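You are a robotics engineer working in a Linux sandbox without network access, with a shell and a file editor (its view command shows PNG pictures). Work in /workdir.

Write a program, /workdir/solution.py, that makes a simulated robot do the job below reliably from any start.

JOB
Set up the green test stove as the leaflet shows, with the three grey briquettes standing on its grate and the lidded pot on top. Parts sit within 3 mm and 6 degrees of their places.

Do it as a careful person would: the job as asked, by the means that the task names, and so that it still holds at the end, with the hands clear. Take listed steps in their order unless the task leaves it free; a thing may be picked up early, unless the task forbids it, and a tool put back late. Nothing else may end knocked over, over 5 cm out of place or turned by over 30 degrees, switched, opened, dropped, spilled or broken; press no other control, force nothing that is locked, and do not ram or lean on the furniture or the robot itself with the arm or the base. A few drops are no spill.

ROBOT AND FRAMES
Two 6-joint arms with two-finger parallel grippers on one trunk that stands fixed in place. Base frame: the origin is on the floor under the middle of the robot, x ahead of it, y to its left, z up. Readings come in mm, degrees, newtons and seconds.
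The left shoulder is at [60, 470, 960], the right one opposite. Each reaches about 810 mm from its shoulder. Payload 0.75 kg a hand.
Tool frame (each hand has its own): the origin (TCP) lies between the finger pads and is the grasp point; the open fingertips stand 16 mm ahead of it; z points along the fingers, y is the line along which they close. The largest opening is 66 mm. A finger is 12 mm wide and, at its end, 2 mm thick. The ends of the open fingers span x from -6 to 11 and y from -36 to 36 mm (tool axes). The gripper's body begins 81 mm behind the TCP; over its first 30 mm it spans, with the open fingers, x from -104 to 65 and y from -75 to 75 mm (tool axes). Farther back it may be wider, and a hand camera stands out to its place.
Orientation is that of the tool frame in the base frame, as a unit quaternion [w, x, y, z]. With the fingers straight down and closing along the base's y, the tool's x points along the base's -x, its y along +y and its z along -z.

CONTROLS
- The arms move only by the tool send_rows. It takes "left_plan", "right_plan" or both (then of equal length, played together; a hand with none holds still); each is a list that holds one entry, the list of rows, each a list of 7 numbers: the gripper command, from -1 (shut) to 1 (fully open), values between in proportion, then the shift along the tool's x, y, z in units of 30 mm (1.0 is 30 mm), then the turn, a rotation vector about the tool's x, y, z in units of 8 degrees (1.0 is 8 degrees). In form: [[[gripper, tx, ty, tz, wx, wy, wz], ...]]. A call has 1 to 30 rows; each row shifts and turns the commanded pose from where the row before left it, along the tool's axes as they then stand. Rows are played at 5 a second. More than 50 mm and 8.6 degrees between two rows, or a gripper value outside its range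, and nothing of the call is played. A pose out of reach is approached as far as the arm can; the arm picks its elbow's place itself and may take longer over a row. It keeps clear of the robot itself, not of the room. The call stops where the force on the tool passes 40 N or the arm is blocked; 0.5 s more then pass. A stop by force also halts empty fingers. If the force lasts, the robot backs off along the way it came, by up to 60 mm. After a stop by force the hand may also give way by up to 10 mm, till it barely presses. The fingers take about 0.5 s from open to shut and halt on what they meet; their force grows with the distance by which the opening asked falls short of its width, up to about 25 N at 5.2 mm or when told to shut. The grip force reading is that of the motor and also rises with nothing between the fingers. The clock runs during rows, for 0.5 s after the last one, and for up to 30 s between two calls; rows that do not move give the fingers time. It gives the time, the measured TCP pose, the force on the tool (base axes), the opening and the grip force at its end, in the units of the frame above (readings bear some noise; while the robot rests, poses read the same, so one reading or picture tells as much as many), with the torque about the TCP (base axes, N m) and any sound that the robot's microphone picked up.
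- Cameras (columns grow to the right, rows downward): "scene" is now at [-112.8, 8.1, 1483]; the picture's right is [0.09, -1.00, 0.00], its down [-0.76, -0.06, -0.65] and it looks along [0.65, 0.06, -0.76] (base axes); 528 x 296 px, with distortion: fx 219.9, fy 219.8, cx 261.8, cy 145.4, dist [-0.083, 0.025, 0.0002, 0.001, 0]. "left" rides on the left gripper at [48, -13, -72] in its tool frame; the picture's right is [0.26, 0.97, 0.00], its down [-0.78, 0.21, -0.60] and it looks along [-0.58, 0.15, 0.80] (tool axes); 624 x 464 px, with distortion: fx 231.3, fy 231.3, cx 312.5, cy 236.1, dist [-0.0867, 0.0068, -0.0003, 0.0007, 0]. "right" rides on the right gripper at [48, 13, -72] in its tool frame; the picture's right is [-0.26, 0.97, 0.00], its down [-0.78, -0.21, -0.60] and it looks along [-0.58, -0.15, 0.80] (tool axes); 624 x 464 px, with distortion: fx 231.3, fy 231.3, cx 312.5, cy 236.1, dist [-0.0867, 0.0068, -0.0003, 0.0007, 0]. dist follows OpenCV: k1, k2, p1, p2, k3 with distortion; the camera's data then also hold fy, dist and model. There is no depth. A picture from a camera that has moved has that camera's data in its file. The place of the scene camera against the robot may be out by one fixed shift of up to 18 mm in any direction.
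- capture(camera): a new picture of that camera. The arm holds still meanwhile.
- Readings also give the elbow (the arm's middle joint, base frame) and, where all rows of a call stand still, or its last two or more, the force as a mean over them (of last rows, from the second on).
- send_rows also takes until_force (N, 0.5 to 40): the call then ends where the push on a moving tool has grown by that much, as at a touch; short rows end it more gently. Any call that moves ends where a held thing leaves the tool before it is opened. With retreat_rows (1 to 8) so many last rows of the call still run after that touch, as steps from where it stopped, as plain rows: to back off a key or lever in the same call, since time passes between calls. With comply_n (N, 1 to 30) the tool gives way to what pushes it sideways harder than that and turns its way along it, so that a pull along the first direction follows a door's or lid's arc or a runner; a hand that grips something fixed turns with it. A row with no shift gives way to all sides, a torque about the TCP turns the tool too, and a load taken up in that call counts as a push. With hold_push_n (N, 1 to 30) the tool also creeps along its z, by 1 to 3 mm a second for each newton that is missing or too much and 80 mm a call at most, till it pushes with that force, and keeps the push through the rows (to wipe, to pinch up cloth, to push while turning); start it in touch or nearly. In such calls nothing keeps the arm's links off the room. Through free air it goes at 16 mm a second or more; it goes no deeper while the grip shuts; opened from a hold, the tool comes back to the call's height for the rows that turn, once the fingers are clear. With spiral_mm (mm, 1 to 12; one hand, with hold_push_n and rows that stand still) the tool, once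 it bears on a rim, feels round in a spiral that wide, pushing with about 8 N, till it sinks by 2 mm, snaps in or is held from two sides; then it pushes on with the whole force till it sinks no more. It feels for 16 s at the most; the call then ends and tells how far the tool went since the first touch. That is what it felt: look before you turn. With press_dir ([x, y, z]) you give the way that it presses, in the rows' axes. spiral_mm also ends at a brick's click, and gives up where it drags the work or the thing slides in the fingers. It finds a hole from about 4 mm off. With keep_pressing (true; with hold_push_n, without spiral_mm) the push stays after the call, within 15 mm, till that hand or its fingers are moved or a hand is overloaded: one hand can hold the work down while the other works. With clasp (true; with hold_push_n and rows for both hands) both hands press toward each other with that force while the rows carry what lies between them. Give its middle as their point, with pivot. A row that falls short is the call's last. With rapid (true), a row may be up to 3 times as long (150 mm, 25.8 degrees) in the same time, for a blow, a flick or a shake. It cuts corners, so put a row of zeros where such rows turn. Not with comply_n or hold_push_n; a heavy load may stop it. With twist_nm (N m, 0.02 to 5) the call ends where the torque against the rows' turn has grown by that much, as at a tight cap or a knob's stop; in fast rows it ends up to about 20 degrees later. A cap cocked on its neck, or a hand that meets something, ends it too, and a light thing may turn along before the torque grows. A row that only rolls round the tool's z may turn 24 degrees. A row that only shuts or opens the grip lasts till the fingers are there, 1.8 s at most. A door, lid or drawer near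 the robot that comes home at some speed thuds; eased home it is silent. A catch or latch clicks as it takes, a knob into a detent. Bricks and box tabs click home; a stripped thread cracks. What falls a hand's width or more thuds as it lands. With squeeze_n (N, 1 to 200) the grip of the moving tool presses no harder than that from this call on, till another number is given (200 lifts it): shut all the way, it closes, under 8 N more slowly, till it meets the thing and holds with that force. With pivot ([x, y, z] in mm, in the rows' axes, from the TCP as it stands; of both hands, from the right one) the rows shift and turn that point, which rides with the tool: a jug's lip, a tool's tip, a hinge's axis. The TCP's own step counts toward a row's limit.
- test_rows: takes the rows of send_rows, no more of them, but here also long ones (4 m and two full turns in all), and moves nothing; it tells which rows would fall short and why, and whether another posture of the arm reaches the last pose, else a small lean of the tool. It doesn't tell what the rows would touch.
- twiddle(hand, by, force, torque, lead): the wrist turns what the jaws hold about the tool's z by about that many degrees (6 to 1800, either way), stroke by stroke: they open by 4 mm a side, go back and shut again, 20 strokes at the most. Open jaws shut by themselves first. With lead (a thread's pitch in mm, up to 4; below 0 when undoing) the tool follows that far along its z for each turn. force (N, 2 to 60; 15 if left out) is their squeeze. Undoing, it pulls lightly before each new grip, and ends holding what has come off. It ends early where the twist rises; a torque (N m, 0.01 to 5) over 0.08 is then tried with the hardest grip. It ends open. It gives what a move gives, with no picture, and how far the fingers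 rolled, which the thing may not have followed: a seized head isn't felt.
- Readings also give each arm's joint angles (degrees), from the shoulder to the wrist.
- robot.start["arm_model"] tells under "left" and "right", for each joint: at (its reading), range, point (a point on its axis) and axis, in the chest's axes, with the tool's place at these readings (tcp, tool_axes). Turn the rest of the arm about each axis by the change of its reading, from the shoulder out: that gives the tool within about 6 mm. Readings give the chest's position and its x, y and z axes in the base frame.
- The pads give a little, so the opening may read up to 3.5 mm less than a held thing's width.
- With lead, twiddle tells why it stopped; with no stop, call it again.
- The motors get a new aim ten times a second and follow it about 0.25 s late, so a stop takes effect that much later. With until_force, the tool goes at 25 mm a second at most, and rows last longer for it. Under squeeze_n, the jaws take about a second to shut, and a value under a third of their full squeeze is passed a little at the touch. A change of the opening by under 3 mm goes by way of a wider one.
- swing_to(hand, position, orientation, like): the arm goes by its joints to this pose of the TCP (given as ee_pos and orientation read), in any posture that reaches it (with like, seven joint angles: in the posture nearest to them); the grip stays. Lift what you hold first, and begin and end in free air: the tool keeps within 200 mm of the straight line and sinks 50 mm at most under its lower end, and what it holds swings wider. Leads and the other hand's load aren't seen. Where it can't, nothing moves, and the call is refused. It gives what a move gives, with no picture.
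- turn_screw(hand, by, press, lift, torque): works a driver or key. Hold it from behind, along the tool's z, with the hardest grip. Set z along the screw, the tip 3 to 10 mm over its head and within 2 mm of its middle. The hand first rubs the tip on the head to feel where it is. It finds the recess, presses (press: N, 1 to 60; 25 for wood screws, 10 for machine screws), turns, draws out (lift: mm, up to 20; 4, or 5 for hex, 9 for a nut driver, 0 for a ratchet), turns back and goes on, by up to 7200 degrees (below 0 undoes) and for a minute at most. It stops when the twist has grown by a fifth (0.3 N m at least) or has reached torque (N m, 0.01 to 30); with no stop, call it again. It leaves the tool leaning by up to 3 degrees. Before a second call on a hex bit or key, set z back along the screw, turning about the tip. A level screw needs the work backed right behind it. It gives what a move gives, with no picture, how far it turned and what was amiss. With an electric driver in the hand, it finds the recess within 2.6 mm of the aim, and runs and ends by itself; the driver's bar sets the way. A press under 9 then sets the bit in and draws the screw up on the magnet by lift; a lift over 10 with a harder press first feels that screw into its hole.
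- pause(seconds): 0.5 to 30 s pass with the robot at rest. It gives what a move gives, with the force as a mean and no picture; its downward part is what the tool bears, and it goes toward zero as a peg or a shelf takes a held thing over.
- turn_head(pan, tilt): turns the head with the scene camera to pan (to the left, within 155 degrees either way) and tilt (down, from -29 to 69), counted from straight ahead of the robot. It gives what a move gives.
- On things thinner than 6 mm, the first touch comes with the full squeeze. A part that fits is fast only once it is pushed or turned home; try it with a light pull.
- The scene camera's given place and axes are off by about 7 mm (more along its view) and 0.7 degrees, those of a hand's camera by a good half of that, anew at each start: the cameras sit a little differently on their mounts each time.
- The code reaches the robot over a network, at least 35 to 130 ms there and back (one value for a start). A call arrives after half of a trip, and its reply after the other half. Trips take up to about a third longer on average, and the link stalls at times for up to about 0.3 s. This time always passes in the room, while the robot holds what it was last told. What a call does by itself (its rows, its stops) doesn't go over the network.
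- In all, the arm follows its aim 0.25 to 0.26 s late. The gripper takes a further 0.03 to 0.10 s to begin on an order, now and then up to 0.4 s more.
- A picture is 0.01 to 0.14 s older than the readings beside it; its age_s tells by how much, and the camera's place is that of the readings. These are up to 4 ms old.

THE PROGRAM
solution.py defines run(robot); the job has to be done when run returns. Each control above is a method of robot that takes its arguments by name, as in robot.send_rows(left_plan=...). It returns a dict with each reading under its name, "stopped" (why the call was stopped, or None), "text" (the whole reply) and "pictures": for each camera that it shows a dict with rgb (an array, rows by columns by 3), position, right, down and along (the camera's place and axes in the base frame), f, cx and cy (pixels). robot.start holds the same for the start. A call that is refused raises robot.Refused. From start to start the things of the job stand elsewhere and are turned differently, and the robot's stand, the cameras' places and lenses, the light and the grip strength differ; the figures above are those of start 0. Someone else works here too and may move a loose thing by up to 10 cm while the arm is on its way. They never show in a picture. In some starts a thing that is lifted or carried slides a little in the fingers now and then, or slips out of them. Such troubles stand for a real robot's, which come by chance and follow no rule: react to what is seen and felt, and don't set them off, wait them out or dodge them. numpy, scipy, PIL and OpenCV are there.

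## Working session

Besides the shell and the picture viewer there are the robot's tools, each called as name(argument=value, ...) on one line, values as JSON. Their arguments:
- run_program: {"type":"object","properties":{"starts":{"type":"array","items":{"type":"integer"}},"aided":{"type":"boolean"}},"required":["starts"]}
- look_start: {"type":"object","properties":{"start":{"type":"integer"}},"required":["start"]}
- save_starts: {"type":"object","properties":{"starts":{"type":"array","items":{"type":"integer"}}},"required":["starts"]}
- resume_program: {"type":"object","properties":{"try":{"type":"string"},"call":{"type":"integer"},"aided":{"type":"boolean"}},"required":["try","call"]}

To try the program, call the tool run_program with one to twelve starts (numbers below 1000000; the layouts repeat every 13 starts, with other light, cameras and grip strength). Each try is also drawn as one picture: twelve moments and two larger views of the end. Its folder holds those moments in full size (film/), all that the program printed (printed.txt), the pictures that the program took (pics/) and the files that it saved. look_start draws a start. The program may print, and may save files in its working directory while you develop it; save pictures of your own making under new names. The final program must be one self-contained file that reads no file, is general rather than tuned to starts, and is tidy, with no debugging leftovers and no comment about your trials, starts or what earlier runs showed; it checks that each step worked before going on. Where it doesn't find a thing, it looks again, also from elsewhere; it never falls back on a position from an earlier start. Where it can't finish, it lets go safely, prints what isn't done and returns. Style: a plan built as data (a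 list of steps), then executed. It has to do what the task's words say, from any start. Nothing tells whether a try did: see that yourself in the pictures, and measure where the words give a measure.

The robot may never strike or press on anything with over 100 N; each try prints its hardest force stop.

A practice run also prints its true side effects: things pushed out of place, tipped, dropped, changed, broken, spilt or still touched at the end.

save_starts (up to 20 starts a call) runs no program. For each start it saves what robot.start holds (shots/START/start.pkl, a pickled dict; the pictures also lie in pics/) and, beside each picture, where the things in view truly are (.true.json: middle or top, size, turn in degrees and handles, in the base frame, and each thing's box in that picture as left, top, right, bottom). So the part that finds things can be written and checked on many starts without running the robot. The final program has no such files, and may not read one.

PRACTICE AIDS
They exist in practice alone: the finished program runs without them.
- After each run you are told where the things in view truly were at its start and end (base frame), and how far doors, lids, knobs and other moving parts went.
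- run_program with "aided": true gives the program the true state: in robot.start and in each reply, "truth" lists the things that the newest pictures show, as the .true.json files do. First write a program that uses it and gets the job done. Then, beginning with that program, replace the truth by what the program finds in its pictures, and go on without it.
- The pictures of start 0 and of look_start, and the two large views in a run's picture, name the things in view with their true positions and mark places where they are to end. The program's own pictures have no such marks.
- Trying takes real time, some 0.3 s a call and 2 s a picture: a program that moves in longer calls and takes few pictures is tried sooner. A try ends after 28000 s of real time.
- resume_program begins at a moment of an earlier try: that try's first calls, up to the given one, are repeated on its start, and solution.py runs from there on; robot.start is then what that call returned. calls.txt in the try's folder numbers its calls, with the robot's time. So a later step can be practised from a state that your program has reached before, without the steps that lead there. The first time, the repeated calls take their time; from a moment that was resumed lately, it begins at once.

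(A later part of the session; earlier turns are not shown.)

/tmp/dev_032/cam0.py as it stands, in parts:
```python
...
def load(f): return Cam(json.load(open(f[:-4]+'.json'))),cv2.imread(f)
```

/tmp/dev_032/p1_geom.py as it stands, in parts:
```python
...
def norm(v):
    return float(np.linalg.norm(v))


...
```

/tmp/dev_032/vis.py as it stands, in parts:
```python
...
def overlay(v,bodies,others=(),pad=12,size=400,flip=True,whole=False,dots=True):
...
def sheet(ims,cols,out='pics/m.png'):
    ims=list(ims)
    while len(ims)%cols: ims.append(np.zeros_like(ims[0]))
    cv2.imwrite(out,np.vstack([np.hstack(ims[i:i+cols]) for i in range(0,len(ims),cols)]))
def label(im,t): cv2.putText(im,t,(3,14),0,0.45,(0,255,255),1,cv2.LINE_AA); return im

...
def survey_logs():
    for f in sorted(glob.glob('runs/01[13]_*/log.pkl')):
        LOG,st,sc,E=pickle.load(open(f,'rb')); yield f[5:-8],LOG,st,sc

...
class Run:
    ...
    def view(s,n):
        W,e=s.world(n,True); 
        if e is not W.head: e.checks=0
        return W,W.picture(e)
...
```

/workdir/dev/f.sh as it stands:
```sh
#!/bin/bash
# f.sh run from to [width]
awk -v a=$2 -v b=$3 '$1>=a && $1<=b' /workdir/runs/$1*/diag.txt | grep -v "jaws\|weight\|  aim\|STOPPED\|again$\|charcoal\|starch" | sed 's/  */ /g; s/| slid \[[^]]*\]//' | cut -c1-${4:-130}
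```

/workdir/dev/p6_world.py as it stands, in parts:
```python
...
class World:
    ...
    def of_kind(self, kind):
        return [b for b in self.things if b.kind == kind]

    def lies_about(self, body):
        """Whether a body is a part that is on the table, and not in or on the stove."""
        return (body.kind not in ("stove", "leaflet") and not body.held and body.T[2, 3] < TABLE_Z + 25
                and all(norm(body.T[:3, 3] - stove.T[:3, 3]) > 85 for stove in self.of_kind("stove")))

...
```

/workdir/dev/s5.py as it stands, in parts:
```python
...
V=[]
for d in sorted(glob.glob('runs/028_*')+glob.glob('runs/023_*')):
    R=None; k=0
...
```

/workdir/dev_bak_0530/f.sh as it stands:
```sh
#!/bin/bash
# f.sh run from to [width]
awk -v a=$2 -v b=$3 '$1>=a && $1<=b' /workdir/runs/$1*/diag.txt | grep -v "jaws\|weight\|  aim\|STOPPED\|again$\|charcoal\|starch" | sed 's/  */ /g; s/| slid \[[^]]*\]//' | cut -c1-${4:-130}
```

run_program(starts=[90,91,92,93,94,95,96,97,98,99,101,102], aided=true)

```text
start 90: the program ran to its end; ended at 1364 s after 628 calls; force stops 0; side effects: st rest on the floor; picture: runs/038_start90/film.png
truly, at the start (base frame, mm): silver ash pan middle [381.0, -100.0, 764.0], turned -176.0 degrees; black grate middle [531.0, 277.0, 774.0], turned -78.0 degrees; grey test briquette middle [398.0, -263.0, 783.0], turned -115.0 degrees; grey test briquette middle [499.0, -230.0, 783.0], turned -28.0 degrees; grey test briquette middle [473.0, -290.0, 783.0], turned 15.0 degrees; clay fire ring middle [520.0, -90.0, 787.0], turned -90.0 degrees; black pot rest middle [397.0, 272.0, 770.0], turned 58.0 degrees; black pot rest middle [357.0, 196.0, 770.0], turned 8.0 degrees; black pot rest middle [337.0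, 243.0, 770.0], turned -16.0 degrees; silver test pot middle [690.0, 201.0, 780.0], turned -87.0 degrees; silver pot lid middle [665.0, -182.0, 768.0], turned -87.0 degrees; green stove body middle [500.0, 100.0, 785.0], turned -45.0 degrees; pink serving spoon middle [697.0, 37.0, 757.0], turned 166.0 degrees; stove leaflet middle [474.0, 565.0, 883.0], turned -90.0 degrees
truly, at the end (base frame, mm): silver ash pan middle [481.0, 83.0, 770.0], turned -45.0 degrees; black grate middle [499.0, 101.0, 824.0], turned -156.0 degrees; grey test briquette middle [526.0, 93.0, 839.0], turned -26.0 degrees; grey test briquette middle [479.0, 81.0, 839.0], turned 35.0 degrees; grey test briquette middle [493.0, 128.0, 839.0], turned 29.0 degrees; clay fire ring middle [499.0, 100.0, 849.0], turned -45.0 degrees; black pot rest middle [541.0, 141.0, 885.0], turned 45.0 degrees; black pot rest middle [440.0, 116.0, 885.0], turned 166.0 degrees; silver test pot middle [690.0, 201.0, 780.0], turned -87.0 degrees; silver pot lid middle [665.0, -182.0, 768.0], turned -87.0 degrees; stove leaflet middle [474.0, 565.0, 883.0], turned -90.0 degrees
set the second pot rest in its notch: the rest slipped out
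set the second pot rest in its notch: the rest slipped out
set the third pot rest in its notch: not found: rest
set the third pot rest in its notch: not found: rest
not found: rest
not done: set the third pot rest in its notch
not done: set the pot on the rests
not done: put the lid on the pot

start 91: the program ran to its end; ended at 1481 s after 694 calls; force stops 1, the hardest at 40 N; side effects: none; picture: runs/038_start91/film.png
truly, at the start (base frame, mm): silver ash pan middle [356.0, -276.0, 764.0], turned -71.0 degrees; black grate middle [460.0, 277.0, 774.0], turned -84.0 degrees; grey test briquette middle [315.0, -77.0, 783.0], turned -48.0 degrees; grey test briquette middle [488.0, -237.0, 783.0], turned -95.0 degrees; grey test briquette middle [478.0, -309.0, 783.0], turned -4.0 degrees; clay fire ring middle [480.0, -114.0, 787.0], turned -103.0 degrees; black pot rest middle [350.0, 305.0, 770.0], turned -124.0 degrees; black pot rest middle [286.0, 317.0, 770.0], turned -10.0 degrees; black pot rest middle [313.0, 144.0, 770.0], turned 102.0 degrees; silver test pot middle [638.0, 344.0, 780.0], turned 84.0 degrees; silver pot lid middle [653.0, -114.0, 768.0], turned -86.0 degrees; green stove body middle [450.0, 100.0, 785.0], turned -45.0 degrees; pink serving spoon middle [647.0, 37.0, 757.0], turned 166.0 degrees
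truly, at the end (base frame, mm): silver ash pan middle [433.0, 82.0, 770.0], turned -45.0 degrees; black grate middle [450.0, 100.0, 824.0], turned -156.0 degrees; grey test briquette middle [442.0, 127.0, 839.0], turned -130.0 degrees; grey test briquette middle [477.0, 92.0, 839.0], turned -71.0 degrees; grey test briquette middle [430.0, 80.0, 839.0], turned -66.0 degrees; clay fire ring middle [449.0, 100.0, 849.0], turned -165.0 degrees; black pot rest middle [390.0, 116.0, 885.0], turned 166.0 degrees; black pot rest middle [464.0, 43.0, 890.0], turned -73.0 degrees; black pot rest middle [490.0, 143.0, 885.0], turned -135.0 degrees; silver test pot middle [638.0, 344.0, 780.0], turned 84.0 degrees; silver pot lid middle [653.0, -114.0, 768.0], turned -86.0 degrees; stove leaflet middle [424.0, 565.0, 883.0], turned -90.0 degrees
set the fire ring on the keys: the ring slipped out
set the fire ring on the keys: the ring is not where it was
set the first pot rest in its notch: the rest slipped out
set the third pot rest in its notch: the rest slipped out
set the third pot rest in its notch: not found: rest
set the third pot rest in its notch: the rest is not where it was
set the third pot rest in its notch: not found: rest
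not found: rest
not done: set the third pot rest in its notch
not done: set the pot on the rests
not done: put the lid on the pot

start 92: the program ran to its end; ended at 1190 s after 626 calls; force stops 0; side effects: none; picture: runs/038_start92/film.png
truly, at the start (base frame, mm): silver ash pan middle [348.0, -209.0, 764.0], turned -10.0 degrees; black grate middle [461.0, 280.0, 774.0], turned -93.0 degrees; grey test briquette middle [468.0, -232.0, 783.0], turned -107.0 degrees; grey test briquette middle [322.0, -74.0, 783.0], turned 137.0 degrees; grey test briquette middle [480.0, -294.0, 783.0], turned -17.0 degrees; clay fire ring middle [476.0, -92.0, 787.0], turned -89.0 degrees; black pot rest middle [346.0, 279.0, 770.0], turned -142.0 degrees; black pot rest middle [286.0, 275.0, 770.0], turned -52.0 degrees; black pot rest middle [300.0, 163.0, 770.0], turned 26.0 degrees; silver test pot middle [622.0, 289.0, 780.0], turned 5.0 degrees; silver pot lid middle [627.0, -99.0, 768.0], turned -97.0 degrees; green stove body middle [450.0, 100.0, 785.0], turned -45.0 degrees; pink serving spoon middle [647.0, 37.0, 757.0], turned 166.0 degrees
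truly, at the end (base frame, mm): silver ash pan middle [433.0, 81.0, 770.0], turned -45.0 degrees; black grate middle [451.0, 101.0, 824.0], turned 88.0 degrees; grey test briquette middle [441.0, 127.0, 839.0], turned -119.0 degrees; grey test briquette middle [431.0, 80.0, 839.0], turned -74.0 degrees; clay fire ring middle [451.0, 99.0, 849.0], turned -45.0 degrees; black pot rest middle [468.0, 41.0, 885.0], turned 105.0 degrees; black pot rest middle [392.0, 115.0, 885.0], turned -15.0 degrees; black pot rest middle [493.0, 141.0, 885.0], turned 45.0 degrees; silver test pot middle [450.0, 100.0, 935.0], turned -45.0 degrees; silver pot lid middle [450.0, 100.0, 976.0], turned 37.0 degrees; stove leaflet middle [424.0, 565.0, 883.0], turned -90.0 degrees
slide the ash pan into the door: the pan slipped out
set the fire ring on the keys: the ring slipped out
set the first pot rest in its notch: the rest is not where it was

start 93: the program ran to its end; ended at 1423 s after 756 calls; force stops 0; side effects: none; picture: runs/038_start93/film.png
truly, at the start (base frame, mm): silver ash pan middle [382.0, -223.0, 764.0], turned -91.0 degrees; black grate middle [469.0, 274.0, 774.0], turned -88.0 degrees; grey test briquette middle [433.0, -295.0, 783.0], turned 79.0 degrees; grey test briquette middle [323.0, -111.0, 783.0], turned -13.0 degrees; grey test briquette middle [493.0, -200.0, 783.0], turned -90.0 degrees; clay fire ring middle [432.0, -94.0, 787.0], turned -94.0 degrees; black pot rest middle [300.0, -13.0, 770.0], turned 59.0 degrees; black pot rest middle [333.0, 304.0, 770.0], turned 13.0 degrees; black pot rest middle [284.0, 375.0, 770.0], turned -139.0 degrees; silver test pot middle [630.0, 292.0, 780.0], turned -78.0 degrees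; silver pot lid middle [614.0, -127.0, 768.0], turned -137.0 degrees; green stove body middle [450.0, 100.0, 785.0], turned -45.0 degrees; pink serving spoon middle [647.0, 37.0, 757.0], turned 166.0 degrees
truly, at the end (base frame, mm): silver ash pan middle [433.0, 82.0, 770.0], turned -45.0 degrees; black grate middle [450.0, 100.0, 824.0], turned -157.0 degrees; grey test briquette middle [444.0, 128.0, 839.0], turned 51.0 degrees; grey test briquette middle [430.0, 80.0, 839.0], turned -171.0 degrees; clay fire ring middle [451.0, 100.0, 849.0], turned -45.0 degrees; black pot rest middle [492.0, 143.0, 885.0], turned 45.0 degrees; black pot rest middle [391.0, 115.0, 885.0], turned -15.0 degrees; black pot rest middle [467.0, 41.0, 885.0], turned 105.0 degrees; silver test pot middle [451.0, 98.0, 935.0], turned 134.0 degrees; silver pot lid middle [451.0, 99.0, 976.0], turned -21.0 degrees; stove leaflet middle [424.0, 565.0, 883.0], turned -90.0 degrees
slide the ash pan into the door: the rest slipped out
set the fire ring on the keys: the ring slipped out
set the pot on the rests: the pot slipped out
put the lid on the pot: the lid slipped out

start 94: the program ran to its end; ended at 1116 s after 615 calls; force stops 0; side effects: none; picture: runs/038_start94/film.png
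truly, at the start (base frame, mm): silver ash pan middle [281.0, -233.0, 764.0], turned 8.0 degrees; black grate middle [387.0, 275.0, 774.0], turned -96.0 degrees; grey test briquette middle [363.0, -231.0, 783.0], turned 91.0 degrees; grey test briquette middle [441.0, -189.0, 783.0], turned -95.0 degrees; grey test briquette middle [465.0, -260.0, 783.0], turned 40.0 degrees; clay fire ring middle [420.0, -90.0, 787.0], turned -90.0 degrees; black pot rest middle [257.0, 37.0, 770.0], turned -177.0 degrees; black pot rest middle [280.0, 286.0, 770.0], turned -85.0 degrees; black pot rest middle [281.0, -61.0, 770.0], turned -1.0 degrees; silver test pot middle [566.0, 284.0, 780.0], turned 2.0 degrees; silver pot lid middle [600.0, -96.0, 768.0], turned 174.0 degrees; green stove body middle [400.0, 100.0, 785.0], turned -45.0 degrees; pink serving spoon middle [597.0, 38.0, 757.0], turned 166.0 degrees
truly, at the end (base frame, mm): silver ash pan middle [381.0, 84.0, 770.0], turned -45.0 degrees; black grate middle [401.0, 100.0, 824.0], turned -45.0 degrees; grey test briquette middle [380.0, 79.0, 839.0], turned 158.0 degrees; grey test briquette middle [392.0, 127.0, 839.0], turned -130.0 degrees; clay fire ring middle [400.0, 100.0, 849.0], turned -44.0 degrees; black pot rest middle [441.0, 144.0, 885.0], turned -133.0 degrees; black pot rest middle [341.0, 115.0, 885.0], turned -15.0 degrees; black pot rest middle [416.0, 42.0, 885.0], turned 106.0 degrees; silver test pot middle [400.0, 99.0, 935.0], turned -46.0 degrees; silver pot lid middle [401.0, 99.0, 976.0], turned 172.0 degrees; stove leaflet middle [373.0, 565.0, 883.0], turned -90.0 degrees
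lay the grate in its recess: the grate is not where it was
set the pot on the rests: the pot slipped out

start 95: the program ran to its end; ended at 1668 s after 675 calls; force stops 0; side effects: none; picture: runs/038_start95/film.png
truly, at the start (base frame, mm): silver ash pan middle [384.0, -299.0, 764.0], turned 178.0 degrees; black grate middle [533.0, 225.0, 774.0], turned -94.0 degrees; grey test briquette middle [472.0, -263.0, 783.0], turned -77.0 degrees; grey test briquette middle [575.0, -261.0, 783.0], turned -83.0 degrees; grey test briquette middle [539.0, -326.0, 783.0], turned -106.0 degrees; clay fire ring middle [533.0, -157.0, 787.0], turned 88.0 degrees; black pot rest middle [352.0, 7.0, 770.0], turned 97.0 degrees; black pot rest middle [359.0, 170.0, 770.0], turned -53.0 degrees; black pot rest middle [418.0, 193.0, 770.0], turned 55.0 degrees; silver test pot middle [741.0, 145.0, 780.0], turned -39.0 degrees; silver pot lid middle [688.0, -268.0, 768.0], turned -173.0 degrees; green stove body middle [500.0, 50.0, 785.0], turned -45.0 degrees; pink serving spoon middle [697.0, -13.0, 757.0], turned 166.0 degrees
truly, at the end (base frame, mm): silver ash pan middle [483.0, 31.0, 770.0], turned -45.0 degrees; grey test briquette middle [480.0, 31.0, 839.0], turned -130.0 degrees; grey test briquette middle [493.0, 77.0, 839.0], turned -120.0 degrees; grey test briquette middle [527.0, 44.0, 839.0], turned -163.0 degrees; clay fire ring middle [500.0, 50.0, 849.0], turned 76.0 degrees; black pot rest middle [441.0, 64.0, 885.0], turned 166.0 degrees; black pot rest middle [332.0, 38.0, 770.0], turned -175.0 degrees; black pot rest middle [542.0, 93.0, 885.0], turned 45.0 degrees; silver test pot middle [741.0, 145.0, 780.0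], turned -39.0 degrees; silver pot lid middle [688.0, -268.0, 768.0], turned -173.0 degrees; stove leaflet middle [474.0, 515.0, 883.0], turned -90.0 degrees
slide the ash pan into the door: the pan slipped out
set the first pot rest in its notch: the rest slipped out
set the first pot rest in its notch: the rest is not where it was
set the second pot rest in its notch: the rest slipped out
set the third pot rest in its notch: the jaws shut to 30.5 mm on the rest
set the third pot rest in its notch: not found: rest
set the third pot rest in its notch: the jaws shut to 30.5 mm on the rest
set the third pot rest in its notch: the rest is not where it was
set the third pot rest in its notch: not found: rest
not found: rest
not done: set the third pot rest in its notch
not done: set the pot on the rests
not done: put the lid on the pot

start 96: the program ran to its end; ended at 1515 s after 773 calls; force stops 0; side effects: none; picture: runs/038_start96/film.png
truly, at the start (base frame, mm): silver ash pan middle [359.0, -182.0, 764.0], turned -16.0 degrees; black grate middle [458.0, 281.0, 774.0], turned -94.0 degrees; grey test briquette middle [395.0, -52.0, 783.0], turned -147.0 degrees; grey test briquette middle [381.0, -308.0, 783.0], turned -37.0 degrees; grey test briquette middle [501.0, -243.0, 783.0], turned -130.0 degrees; clay fire ring middle [501.0, -96.0, 787.0], turned -89.0 degrees; black pot rest middle [366.0, 283.0, 770.0], turned 34.0 degrees; black pot rest middle [288.0, 269.0, 770.0], turned -139.0 degrees; black pot rest middle [305.0, 94.0, 770.0], turned -175.0 degrees; silver test pot middle [611.0, 291.0, 780.0], turned -93.0 degrees; silver pot lid middle [634.0, -250.0, 768.0], turned -87.0 degrees; green stove body middle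 [450.0, 100.0, 785.0], turned -45.0 degrees; pink serving spoon middle [647.0, 38.0, 757.0], turned 166.0 degrees
truly, at the end (base frame, mm): silver ash pan middle [432.0, 82.0, 770.0], turned -45.0 degrees; black grate middle [451.0, 100.0, 824.0], turned 70.0 degrees; grey test briquette middle [431.0, 80.0, 839.0], turned -77.0 degrees; grey test briquette middle [442.0, 129.0, 839.0], turned -116.0 degrees; clay fire ring middle [450.0, 100.0, 849.0], turned -45.0 degrees; black pot rest middle [391.0, 116.0, 885.0], turned -14.0 degrees; black pot rest middle [491.0, 142.0, 885.0], turned -134.0 degrees; black pot rest middle [466.0, 41.0, 885.0], turned 106.0 degrees; silver test pot middle [449.0, 100.0, 935.0], turned 134.0 degrees; silver pot lid middle [450.0, 101.0, 976.0], turned 32.0 degrees; stove leaflet middle [423.0, 565.0, 883.0], turned -90.0 degrees
stand the second briquette on the grate: the briquette is not where it was
set the first pot rest in its notch: the rest slipped out
set the first pot rest in its notch: the rest slipped out
set the first pot rest in its notch: the rest is not where it was
set the second pot rest in its notch: the rest is not where it was
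set the second pot rest in its notch: the rest slipped out
put the lid on the pot: the lid slipped out

start 97: the program ran to its end; ended at 1334 s after 686 calls; force stops 0; side effects: none; picture: runs/038_start97/film.png
truly, at the start (base frame, mm): silver ash pan middle [286.0, -118.0, 764.0], turned 13.0 degrees; black grate middle [418.0, 322.0, 774.0], turned -96.0 degrees; grey test briquette middle [335.0, -237.0, 783.0], turned 113.0 degrees; grey test briquette middle [439.0, -153.0, 783.0], turned -101.0 degrees; grey test briquette middle [422.0, -210.0, 783.0], turned 168.0 degrees; clay fire ring middle [420.0, -40.0, 787.0], turned -90.0 degrees; black pot rest middle [265.0, 285.0, 770.0], turned -164.0 degrees; black pot rest middle [241.0, 198.0, 770.0], turned -34.0 degrees; black pot rest middle [254.0, 110.0, 770.0], turned -58.0 degrees; silver test pot middle [590.0, 296.0, 780.0], turned -89.0 degrees; silver pot lid middle [581.0, -67.0, 768.0], turned -97.0 degrees; green stove body middle [400.0, 150.0, 785.0], turned -45.0 degrees; pink serving spoon middle [597.0, 87.0, 757.0], turned 166.0 degrees
truly, at the end (base frame, mm): silver ash pan middle [381.0, 133.0, 770.0], turned -45.0 degrees; black grate middle [401.0, 151.0, 824.0], turned -90.0 degrees; grey test briquette middle [379.0, 131.0, 839.0], turned -144.0 degrees; grey test briquette middle [392.0, 178.0, 839.0], turned -159.0 degrees; clay fire ring middle [400.0, 150.0, 849.0], turned -164.0 degrees; black pot rest middle [417.0, 92.0, 885.0], turned 106.0 degrees; black pot rest middle [341.0, 166.0, 885.0], turned 165.0 degrees; black pot rest middle [443.0, 194.0, 885.0], turned -134.0 degrees; silver test pot middle [400.0, 149.0, 935.0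], turned -44.0 degrees; silver pot lid middle [400.0, 150.0, 976.0], turned -69.0 degrees; stove leaflet middle [399.0, 613.0, 883.0], turned -89.0 degrees
slide the ash pan into the door: the pan slipped out
lay the grate in its recess: the grate slipped out
set the fire ring on the keys: the ring slipped out
set the fire ring on the keys: the ring slipped out
set the second pot rest in its notch: the rest slipped out
set the pot on the rests: the pot slipped out
put the lid on the pot: the lid slipped out

start 98: the program ran to its end; ended at 1151 s after 658 calls; force stops 0; side effects: none; picture: runs/038_start98/film.png
truly, at the start (base frame, mm): silver ash pan middle [342.0, -214.0, 764.0], turned -8.0 degrees; black grate middle [480.0, 282.0, 774.0], turned -86.0 degrees; grey test briquette middle [430.0, -217.0, 783.0], turned 13.0 degrees; grey test briquette middle [362.0, -47.0, 783.0], turned 25.0 degrees; grey test briquette middle [510.0, -292.0, 783.0], turned 116.0 degrees; clay fire ring middle [470.0, -90.0, 787.0], turned -90.0 degrees; black pot rest middle [308.0, 291.0, 770.0], turned 1.0 degrees; black pot rest middle [382.0, 263.0, 770.0], turned 166.0 degrees; black pot rest middle [290.0, 188.0, 770.0], turned 79.0 degrees; silver test pot middle [686.0, 190.0, 780.0], turned -96.0 degrees; silver pot lid middle [632.0, -233.0, 768.0], turned -1.0 degrees; green stove body middle [450.0, 100.0, 785.0], turned -45.0 degrees; pink serving spoon middle [647.0, 38.0, 757.0], turned 166.0 degrees
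truly, at the end (base frame, mm): silver ash pan middle [433.0, 81.0, 770.0], turned -45.0 degrees; black grate middle [451.0, 100.0, 824.0], turned -170.0 degrees; grey test briquette middle [442.0, 128.0, 839.0], turned -14.0 degrees; grey test briquette middle [431.0, 80.0, 839.0], turned 35.0 degrees; clay fire ring middle [450.0, 101.0, 849.0], turned -45.0 degrees; black pot rest middle [465.0, 44.0, 885.0], turned -74.0 degrees; black pot rest middle [392.0, 116.0, 885.0], turned 165.0 degrees; black pot rest middle [492.0, 144.0, 885.0], turned 46.0 degrees; silver test pot middle [450.0, 101.0, 935.0], turned -45.0 degrees; silver pot lid middle [449.0, 100.0, 976.0], turned -35.0 degrees; stove leaflet middle [423.0, 565.0, 883.0], turned -90.0 degrees
put the lid on the pot: the lid slipped out

start 99: the program ran to its end; ended at 1453 s after 759 calls; force stops 1, the hardest at 40 N; side effects: none; picture: runs/038_start99/film.png
truly, at the start (base frame, mm): silver ash pan middle [391.0, -185.0, 764.0], turned -68.0 degrees; black grate middle [551.0, 325.0, 774.0], turned -100.0 degrees; grey test briquette middle [343.0, -73.0, 783.0], turned -93.0 degrees; grey test briquette middle [413.0, -45.0, 783.0], turned 172.0 degrees; grey test briquette middle [521.0, -171.0, 783.0], turned 77.0 degrees; clay fire ring middle [516.0, -43.0, 787.0], turned -93.0 degrees; black pot rest middle [356.0, 50.0, 770.0], turned -16.0 degrees; black pot rest middle [344.0, 165.0, 770.0], turned 14.0 degrees; black pot rest middle [395.0, 287.0, 770.0], turned -165.0 degrees; silver test pot middle [738.0, 248.0, 780.0], turned 173.0 degrees; silver pot lid middle [660.0, -93.0, 768.0], turned -91.0 degrees; green stove body middle [500.0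, 150.0, 785.0], turned -45.0 degrees; pink serving spoon middle [697.0, 87.0, 757.0], turned 166.0 degrees
truly, at the end (base frame, mm): silver ash pan middle [482.0, 133.0, 770.0], turned -45.0 degrees; black grate middle [500.0, 151.0, 824.0], turned 129.0 degrees; grey test briquette middle [493.0, 177.0, 839.0], turned 131.0 degrees; grey test briquette middle [479.0, 130.0, 839.0], turned 165.0 degrees; clay fire ring middle [500.0, 150.0, 849.0], turned -45.0 degrees; black pot rest middle [543.0, 192.0, 885.0], turned 45.0 degrees; black pot rest middle [442.0, 166.0, 885.0], turned -15.0 degrees; black pot rest middle [514.0, 93.0, 885.0], turned 105.0 degrees; silver test pot middle [499.0, 149.0, 935.0], turned 136.0 degrees; silver pot lid middle [498.0, 150.0, 976.0], turned -107.0 degrees; stove leaflet middle [487.0, 612.0, 883.0], turned -90.0 degrees
lay the grate in its recess: the grate slipped out
set the fire ring on the keys: the ring slipped out
set the second pot rest in its notch: the rest slipped out
set the pot on the rests: the pot slipped out

start 101: the program ran to its end; ended at 1351 s after 683 calls; force stops 0; side effects: none; picture: runs/038_start101/film.png
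truly, at the start (base frame, mm): silver ash pan middle [349.0, -223.0, 764.0], turned -177.0 degrees; black grate middle [456.0, 271.0, 774.0], turned -84.0 degrees; grey test briquette middle [456.0, -256.0, 783.0], turned 153.0 degrees; grey test briquette middle [526.0, -309.0, 783.0], turned -148.0 degrees; grey test briquette middle [365.0, -86.0, 783.0], turned -60.0 degrees; clay fire ring middle [477.0, -131.0, 787.0], turned -93.0 degrees; black pot rest middle [306.0, 293.0, 770.0], turned 19.0 degrees; black pot rest middle [300.0, 187.0, 770.0], turned -100.0 degrees; black pot rest middle [351.0, 287.0, 770.0], turned 94.0 degrees; silver test pot middle [696.0, 191.0, 780.0], turned -86.0 degrees; silver pot lid middle [647.0, -158.0, 768.0], turned -85.0 degrees; green stove body middle [450.0, 100.0, 785.0], turned -45.0 degrees; pink serving spoon middle [647.0, 38.0, 757.0], turned 166.0 degrees
truly, at the end (base frame, mm): silver ash pan middle [432.0, 83.0, 770.0], turned -45.0 degrees; black grate middle [449.0, 101.0, 824.0], turned -166.0 degrees; grey test briquette middle [444.0, 129.0, 839.0], turned 126.0 degrees; grey test briquette middle [429.0, 81.0, 839.0], turned 154.0 degrees; clay fire ring middle [450.0, 101.0, 849.0], turned -45.0 degrees; black pot rest middle [465.0, 44.0, 885.0], turned -74.0 degrees; black pot rest middle [492.0, 143.0, 885.0], turned -135.0 degrees; black pot rest middle [391.0, 116.0, 885.0], turned 164.0 degrees; silver test pot middle [449.0, 101.0, 935.0], turned -45.0 degrees; silver pot lid middle [449.0, 102.0, 976.0], turned -130.0 degrees; stove leaflet middle [436.0, 560.0, 883.0], turned -88.0 degrees
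slide the ash pan into the door: the pan slipped out
set the fire ring on the keys: the ring slipped out
set the third pot rest in its notch: the rest slipped out
set the third pot rest in its notch: the rest slipped out
set the third pot rest in its notch: the rest slipped out
put the lid on the pot: the lid slipped out

start 102: the program ran to its end; ended at 1329 s after 667 calls; force stops 0; side effects: none; picture: runs/038_start102/film.png
truly, at the start (base frame, mm): silver ash pan middle [302.0, -267.0, 764.0], turned 4.0 degrees; black grate middle [391.0, 222.0, 774.0], turned -90.0 degrees; grey test briquette middle [458.0, -261.0, 783.0], turned 104.0 degrees; grey test briquette middle [470.0, -340.0, 783.0], turned -137.0 degrees; grey test briquette middle [387.0, -332.0, 783.0], turned 173.0 degrees; clay fire ring middle [423.0, -150.0, 787.0], turned -90.0 degrees; black pot rest middle [287.0, 217.0, 770.0], turned 18.0 degrees; black pot rest middle [258.0, 142.0, 770.0], turned -92.0 degrees; black pot rest middle [246.0, 76.0, 770.0], turned -82.0 degrees; silver test pot middle [660.0, 148.0, 780.0], turned -6.0 degrees; silver pot lid middle [595.0, -147.0, 768.0], turned -99.0 degrees; green stove body middle [400.0, 50.0, 785.0], turned -45.0 degrees; pink serving spoon middle [597.0, -13.0, 757.0], turned 166.0 degrees; charcoal briquette middle [752.0, -556.0, 872.0], turned 85.0 degrees; steel pipe mould middle [779.0, -242.0, 774.0], turned -54.0 degrees; charcoal briquette middle [794.0, -545.0, 872.0], turned 85.0 degrees
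truly, at the end (base frame, mm): silver ash pan middle [381.0, 33.0, 770.0], turned -45.0 degrees; black grate middle [401.0, 49.0, 824.0], turned -180.0 degrees; grey test briquette middle [392.0, 77.0, 839.0], turned 74.0 degrees; grey test briquette middle [379.0, 31.0, 839.0], turned -105.0 degrees; clay fire ring middle [400.0, 50.0, 849.0], turned -165.0 degrees; black pot rest middle [415.0, -6.0, 885.0], turned -75.0 degrees; black pot rest middle [342.0, 65.0, 885.0], turned -15.0 degrees; black pot rest middle [441.0, 93.0, 885.0], turned 46.0 degrees; silver test pot middle [400.0, 50.0, 935.0], turned -45.0 degrees; silver pot lid middle [399.0, 50.0, 976.0], turned -83.0 degrees; stove leaflet middle [370.0, 513.0, 883.0], turned -89.0 degrees
slide the ash pan into the door: the pan slipped out
set the first pot rest in its notch: the rest slipped out
set the first pot rest in its notch: the rest slipped out
set the pot on the rests: the pot slipped out
set the pot on the rests: the pot is not where it was
put the lid on the pot: the lid slipped out
```

```bash
cd /workdir; python3 dev/audit.py 038; for s in 91 95; do echo "== $s"; n=$(grep "DROP rest" runs/038_start$s/diag.txt | tail -1 | awk '{print $1}'); dev/f.sh 038_start$s $((n-8)) 999 150 | head -62; done
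```

```text
038 101 pa1.0 gr1.4 br2.5 br1.4 br2.3 ri1.0 re0.8 re0.8 re2.4 po1.4 li2.2
038 102 pa1.4 gr1.4 br1.1 br1.4 br0.8 ri0.0 re1.7 re0.7 re2.4 po0.0 li1.0
038 90 pa1.4 gr1.4 br1.1 br1.4 br1.0 ri1.0 re2.4 re1.7 re-- po-- li--
038 91 pa1.0 gr0.0 br0.8 br0.3 br0.8 ri1.0 re2.7 re1.7 re2.1z5t49 po-- li--
038 92 pa1.4 gr1.4 br0.8 br0.8 br1.8 ri1.4 re1.7 re0.7 re2.5 po0.0 li0.0
038 93 pa1.0 gr0.0 br0.3 br0.3 br1.6 ri1.0 re0.8 re0.9 re1.5 po2.2 li1.4
038 94 pa2.3 gr1.0 br1.0 br1.2 br0.8 ri0.0 re2.1 re0.9 re0.5 po1.0 li1.4
038 95 pa1.4 gr1.4 br1.2 br0.8 br0.3 ri0.0 re0.8 re1.8 re-- po-- li--
038 96 pa0.0 gr1.0 br1.6 br0.8 br2.1 ri0.0 re1.9 re0.8 re0.8 po1.0 li1.0
038 97 pa1.4 gr1.4 br1.6 br1.4 br1.2 ri0.0 re1.3 re0.8 re1.4 po1.0 li0.0
038 98 pa1.4 gr1.0 br0.3 br0.8 br1.2 ri1.0 re1.5 re0.5 re2.4 po1.0 li1.0
038 99 pa1.0 gr1.0 br1.1 br1.2 br0.3 ri0.0 re0.8 re0.5 re2.1 po1.4 li2.0
pan rms 1.33 >2.5: 0/12 | grate rms 1.15 >2.5: 0/12 | briquette rms 1.22 >2.5: 0/36 | ring rms 0.76 >2.5: 0/12 | rest rms 1.58 >2.5: 1/34 | pot rms 1.20 >2.5: 0/9 | lid rms 1.33 >2.5: 0/9
== 91
 598 1123 look left st42! li100 gr52 br61 br35! br50 re59 re85 ri79
 603 1130 look left li97 po87 gr48 br59 br81 re79 ri92
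 605 1130 DROP rest
 605 1130 TROUBLE the rest slipped out
 608 1137 REGAIN rest [470.7 40.5 866. ]
 613 1148 TRUTH black pot rest [464.0, 43.0, 890.0] -73.0 tilt 49
 613 1148 look left st47 pa100 li94 po77 gr38! br36! br51 br62 re28! re94 ri88 re73
 615 1153 look left li83 po77 gr45! br50 br82 br69 re24! re64 ri85 re87
 615 1153 FORGET rest [470.7 40.5 866. ] 0.11 172
 615 1153 REGAIN rest [393.8 113.7 865.3]
 617 1158 look left st66 pa96 po84 gr75 br34! br65 br65 re74 le100 ri78 re67
 617 1158 REGAIN rest [494.3 142.1 865.3]
 619 1171 look left st69 li94 po78 gr44! br26! br88 br57 re64 ri97 re65
 622 1188 look scene st88 pa74 li98 po89 br34! br26! br79 re89 le80 ri81 re81
 624 1194 look scene st85 pa84 li97 po92 br38! br33! br78 re89 le81 ri84 re77
 626 1199 look scene st73 pa93 li95 po90 br42! br22! re76 le75 ri86 re76
 628 1205 look scene st87 pa90 li98 po90 br38! br10! re83 le74 ri77 re88
 630 1216 look left st47 pa76 li96 po71 gr30! br31! br52 br62 ri81 re73 re27!
 632 1221 look left li79 po77 gr62 br40! br76 br65 re77 ri85 re88 re26!
 638 1238 look right 
 641 1251 look left st79 br31! br77 br38! re75 le67 ri83 re66
 643 1261 look left st65 pa95 br59 br100 re85 ri81 re85
 647 1282 look right pa76 li97
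 650 1293 look left st70 po87 br78 br46 re66 le75 ri90
 652 1305 look left st75 pa95 li62 po79 gr68 br50 br62 br49 re72 ri83 re78
 652 1305 TROUBLE not found: rest
 656 1324 look scene st85 pa80 li97 po86 br44! br33! br72 re86 le75 ri84 re88
 656 1324 found re(550,37,179,lying) missing ()
 659 1336 look right st77 pa81 li88 po84 ri73 re98 re11!
 659 1336 FORGET rest [550.3 37.1 762.9] 0.11 176
 659 1336 TROUBLE the rest is not where it was
 664 1349 look scene st88 pa77 li98 po88 br50 br33! br88 re83 le75 ri82 re81
 666 1354 look scene st82 pa87 li96 po91 br30! br30! br63 re85 le80 ri83 re84
 668 1359 look scene st76 pa90 li96 po90 br39! br33! re71 le76 ri82 re80
 670 1364 look scene st82 pa87 li98 po91 br41! br18! br78 re84 le74 ri76 re76
 672 1376 look left st47 pa86 li98 po73 gr41! br30! br51 br66 re94 ri85 re76 re29!
 674 1381 look left li84 po81 gr80 br44! br82 br66 re73 ri85 re85 re29!
 678 1396 look right 
 681 1408 look left st79 br30! br71 br38! re75 le67 ri83 re65
 683 1418 look left st68 pa95 br51 br95 re87 ri79 re79
 687 1439 look right pa60 li98
 690 1451 look left st64 po87 br86 br46 re69 le74 ri89
 692 1463 look left st75 pa95 li59 po79 gr64 br48 br64 br54 re71 ri83 re79
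 692 1463 TROUBLE not found: rest
 693 1474 TROUBLE not found: rest
 694 1481 END 2592 s real, 325 s cpu
== 95
 468 963 look left st77 ri63 po73 re92 re51
 473 969 look left st74 li88 re85 re48
 475 969 DROP rest
 475 969 TROUBLE the rest slipped out
 478 977 REGAIN rest [361.5 5.2 750. ]
 478 977 FORGET rest [361.5 5.2 750. ] 0.85 272
 482 983 look left st65 ri88 pa93 re61
 486 1000 look scene st85 le88 ri88 li94 po97 br45 re74 pa73 re83
 486 1000 found re(364,7,136) missing ()
 489 1011 look right st73 ri93 li82 re93 pa67 re24! re95
 489 1011 FORGET rest [330.3 36.3 763. ] 0.24 157
 489 1011 STANCE 0 -> 0
 489 1011 PICK rest [362.9 8.7 749.9] left pitch 20 w 16 cost 3.9 to goal
 496 1044 look left st62 ri87 po80 pa83 re82
 498 1055 look left st66 po66 re92
 503 1070 look left st78 li89 re81
 505 1074 look left st72 ri86 po80 re83 pa84 RE91  tilt 0.2 true 0
 507 1092 look left st69 ri81 br36! br72 pa78 RE74  tilt 0.5 true 0 off [-1.2 -1.3 58.3]
 509 1098 look left st58 le75 ri89 gr0! br30! br92 pa78 RE48  tilt 8.1 true 8 off [ 0.6 -4.2 29.2]
 518 1116 look left st62 le93 ri82 br24! pa96 RE72  tilt 0.7 true 1 off [-2.7 1.5 -1.6]
 518 1116 insert rest True [-2.7 1.5 -1.6]
 520 1120 look left st68 le92 ri84 br42! pa85 RE69  tilt 0.1 true 0 off [-0.2 0.7 1.1]
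 524 1126 look left st57 ri85 br47 br80 br50 pa81 re68
 524 1126 PUT rest [ 1.7 -0.2 0.5] true [ 0.7 -0.3 0. ] tilt 0 fwd/left bel [ 0.1 -1.7] true [-0.2 -0.7]
 524 1126 STEP set the third pot rest in its notch
 527 1140 look scene st82 le85 ri86 li93 po96 br45 re68 pa67 re70
 529 1143 look scene st86 le85 ri92 li92 po96 br44! re69 pa65 re70
 531 1147 look scene st83 le81 ri90 li92 po94 br50 re85 pa63 re76
 531 1147 found re(339,36,10,lying) missing ()
 536 1159 look left st85 ri77 po65 pa88 re36!
 536 1159 STANCE 81 -> 81
 536 1159 PICK rest [338.7 35.5 762.9] right pitch 90 w 40 cost 28.1 to [382.3 -25. 757.9]
 542 1188 look right st79 ri88 re72 re62
 544 1191 look right st73 re58
 550 1201 REGAIN rest [329.4 35.8 762.9]
 550 1201 FORGET rest [329.4 35.8 762.9] 0.58 203
 554 1216 TRUTH black pot rest [336.0, 37.0, 770.0] -174.0 tilt 180
 554 1216 look left st81 le89 ri88 pa89
 558 1233 look scene st82 le86 ri88 li93 po98 br45 re65 pa65 re74
 560 1237 look scene st87 le86 ri88 li95 po95 br44! re56 pa76 re78
 562 1241 look scene st87 le83 ri88 li93 po95 br46 re85 pa54 re79
 564 1245 look scene st81 le88 ri84 li96 po95 br44! re55 pa67 re72
 568 1256 look right st62 ri83 li94 po85 gr28! br51 br90 br36! re89 pa63 re60 re31!
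 570 1262 look right st64 ri83 li89 po91 br49 br81 br61 re84 pa72 re76 re13!
 572 1269 look right re80
 575 1284 look left st79 le90 ri95 br73 br59 re57 pa90 re81
 577 1291 look left st77 le97 ri85 pa93 re93
 581 1313 look right st59 ri76 li98 pa78 re86
 584 1328 look left st60 le53 ri96 po85 re89
 586 1341 look left st75 le100 ri94 po85 br77 br38! br72 re91 pa100 re82
 586 1341 TROUBLE not found: rest
 590 1361 look scene st84 le88 ri87 li92 po96 br36! re65 pa80 re74
 592 1366 look scene st83 le85 ri86 li95 po95 br44! re53 pa76 re81
 592 1366 found re(329,38,3,lying) missing ()
 595 1376 look left st80 ri84 po71 pa89 re38!
 595 1376 STANCE 81 -> 81
 595 1376 PICK rest [329.4 38.1 762.9] right pitch 90 w 40 cost 28.5 to [382.3 -25. 757.9]
 602 1406 look right st83 ri84 re80 re61
 604 1409 look right st75 re61
 611 1420 REGAIN rest [325.8 36.2 762.9]
 611 1420 FORGET rest [325.8 36.2 762.9] 0.61 201
 616 1435 TRUTH black pot rest [332.0, 38.0, 770.0] -175.0 tilt 180
```

```bash
cd /workdir && cat dev/show.py | head -20; python3 - <<'E'
exec(open('dev/vis.py').read())
ims=[]
for name,ns in (('038_start91',(613,615)),('037_start86',(517,519))):
    R=Run(name)
    for n in ns:
        W,v=R.view(n); b=[b for b in W.of_kind('rest') if not b.step and not W.lies_about(b)][0]
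        ims.append(label(overlay(v,[b],W.things,pad=40,size=330,dots=False),'%s %d'%(name[-2:],n)))
sheet(ims,4)
E
```

```text
# show.py run size cols n[:kind,kind][r] ...   overlays of the belief after a look (r: raw crop, no dots)
exec(open('dev/vis.py').read())
R=Run(sys.argv[1]); size=int(sys.argv[2]); ims=[]
for a in sys.argv[4:]:
    raw=a.endswith('!'); n,_,k=a.rstrip('!').partition(':'); W,v=R.view(int(n)); B=[b for b in W.things if not k or b.kind in k.split(',') or 'held' in k and b.held]
    ims.append(label(overlay(v,B,W.things,size=size,whole=not k,flip=R.snaps[int(n)][1]!='scene',dots=not raw),a))
sheet(ims,int(sys.argv[3]))
```

View /workdir/pics/m.png

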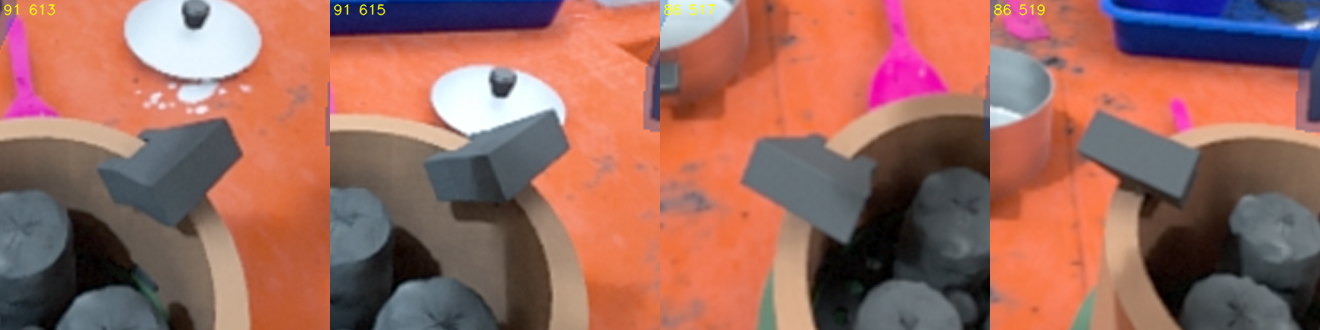

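```bash
cd /workdir && cat > dev/s16.py <<'E'
# where dropped rests landed
exec(open('dev/vis.py').read())
import re
for d in sorted(glob.glob('runs/03[2678]_*')+glob.glob('runs/028_*')):
    L=open(d+'/diag.txt').read().split('\n')
    hits=[i for i,l in enumerate(L) if 'the rest slipped out' in l]
    if not hits: continue
    sn=pickle.load(open(d+'/log.pkl','rb'))[0]
    for i in hits:
        n=int(L[i].split()[0]); reg=next((l for l in L[i:] if 'REGAIN rest' in l),None)
        if not reg: continue
        p=np.array(re.findall(r'-?[\d.]+',reg.split('rest')[1]),float)
        Sx=[t['centre'][0] for s in sn for t in s[4] if t['name']=='green stove body'][0]
        before={}
        for s in sn:
            if s[0]<=n:
                for t in s[4]:
                    if 'pot rest' in t['name']: before[tuple(np.round(np.array(t['centre'])/3))]=t
        held=[t for s in sn if n-5<=s[0]<=n for t in s[4] if 'pot rest' in t['name']]
        h=min(held,key=lambda t:norm(np.array(t['centre'][:2])-p[:2])) if held else None
        new=[t for s in sn if n<s[0]<n+40 for t in s[4] if 'pot rest' in t['name'] and (not any(norm(np.subtract(t['centre'],b['centre']))<2 for b in before.values()))]
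        pk=[l for l in L[:i] if 'PICK' in l][-1]
        print(d[5:8],d.split('start')[1],'forced ' if 'DROP' in L[i-1] else 'NATURAL','edge %3.0f'%(p[0]-Sx+170),'z',p[2],re.findall(r'pitch \d+ w \d+',pk)[0],'->',(np.array(new[0]['centre'])-(p[0]-10,p[1],0)).round() if new else None,new[0]['tilt'] if new else '')
E
python3 dev/s16.py
```

```text
028 43 NATURAL edge  36 z 750.0 pitch 30 w 38 -> [ 58. -97. 758.] 90
028 44 NATURAL edge  97 z 750.0 pitch 30 w 16 -> [  7.   5. 770.] 0
028 48 NATURAL edge  26 z 750.0 pitch 20 w 16 -> [-42.  62.   8.] 90
032 59 NATURAL edge  96 z 750.0 pitch 0 w 16 -> [ 12. -38. 766.] 81
036 65 NATURAL edge  95 z 750.0 pitch 20 w 16 -> [-12.  11. 770.] 0
037 78 forced  edge  38 z 750.0 pitch 20 w 16 -> [  5.  -3. 770.] 0
037 80 forced  edge  36 z 750.0 pitch 10 w 16 -> [ -5.  -4. 770.] 0
037 80 forced  edge  32 z 750.0 pitch 20 w 16 -> [ -0. -13. 770.] 0
037 82 forced  edge  45 z 750.0 pitch 10 w 16 -> [-13.  -4. 770.] 0
037 82 NATURAL edge  65 z 750.0 pitch 0 w 16 -> [-628. -391.   20.] 0
037 82 forced  edge  51 z 750.0 pitch 30 w 38 -> [-14.  -5. 855.] 0
037 82 forced  edge 131 z 750.0 pitch 10 w 16 -> [ 22. -24.   8.] 90
037 83 forced  edge  99 z 750.0 pitch 30 w 16 -> [-53.  59. 758.] 90
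037 86 forced  edge 163 z 750.0 pitch 20 w 16 -> [-93. -63. 770.] 0
037 86 forced  edge 229 z 866.2 pitch 20 w 16 -> [ -7. -11. 890.] 44
037 86 forced  edge 114 z 750.0 pitch 30 w 16 -> [-16. -48. 758.] 90
037 86 NATURAL edge  49 z 750.0 pitch 40 w 16 -> [ -5.  -9. 770.] 0
037 87 forced  edge  19 z 750.0 pitch 10 w 16 -> [ 417. -484.    8.] 90
037 87 forced  edge  20 z 750.0 pitch 20 w 16 -> None 
037 87 forced  edge  20 z 750.0 pitch 10 w 16 -> [ 18.   1. 854.] 0
038 101 forced  edge  14 z 750.0 pitch 20 w 16 -> [ 21.   7. 770.] 0
038 101 forced  edge  14 z 750.0 pitch 20 w 16 -> [ 19.   6. 770.] 0
038 101 forced  edge  14 z 750.0 pitch 30 w 16 -> [ 17.   4. 853.] 0
038 102 forced  edge  29 z 750.0 pitch 10 w 16 -> [ -2.   9. 770.] 0
038 102 forced  edge  31 z 750.0 pitch 10 w 16 -> [ -2.   8. 855.] 0
038 90 forced  edge  18 z 750.0 pitch 10 w 16 -> [  9. -12. 758.] 90
038 90 forced  edge 121 z 866.1 pitch 20 w 16 -> [74. 31.  8.] 90
038 91 forced  edge  36 z 750.0 pitch 20 w 16 -> [  8.   4. 857.] 1
038 91 forced  edge 191 z 866.0 pitch 30 w 16 -> None 
038 93 forced  edge  39 z 750.0 pitch 10 w 16 -> [ -6.  -4. 856.] 0
038 95 forced  edge 156 z 750.0 pitch 30 w 38 -> [-127. -111.  770.] 0
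038 95 forced  edge  32 z 750.0 pitch 20 w 16 -> [ -2.   3. 854.] 0
038 96 forced  edge  47 z 750.0 pitch 20 w 16 -> [-14.  18. 758.] 90
038 96 forced  edge  48 z 750.0 pitch 10 w 16 -> [-15.  16. 758.] 90
038 96 forced  edge  61 z 750.0 pitch 0 w 16 -> [-11.  -3. 770.] 0
038 97 forced  edge  12 z 750.0 pitch 10 w 16 -> [ 10.  -4. 856.] 0
038 99 forced  edge   8 z 750.0 pitch 0 w 16 -> [ 15.   1. 856.] 0
```

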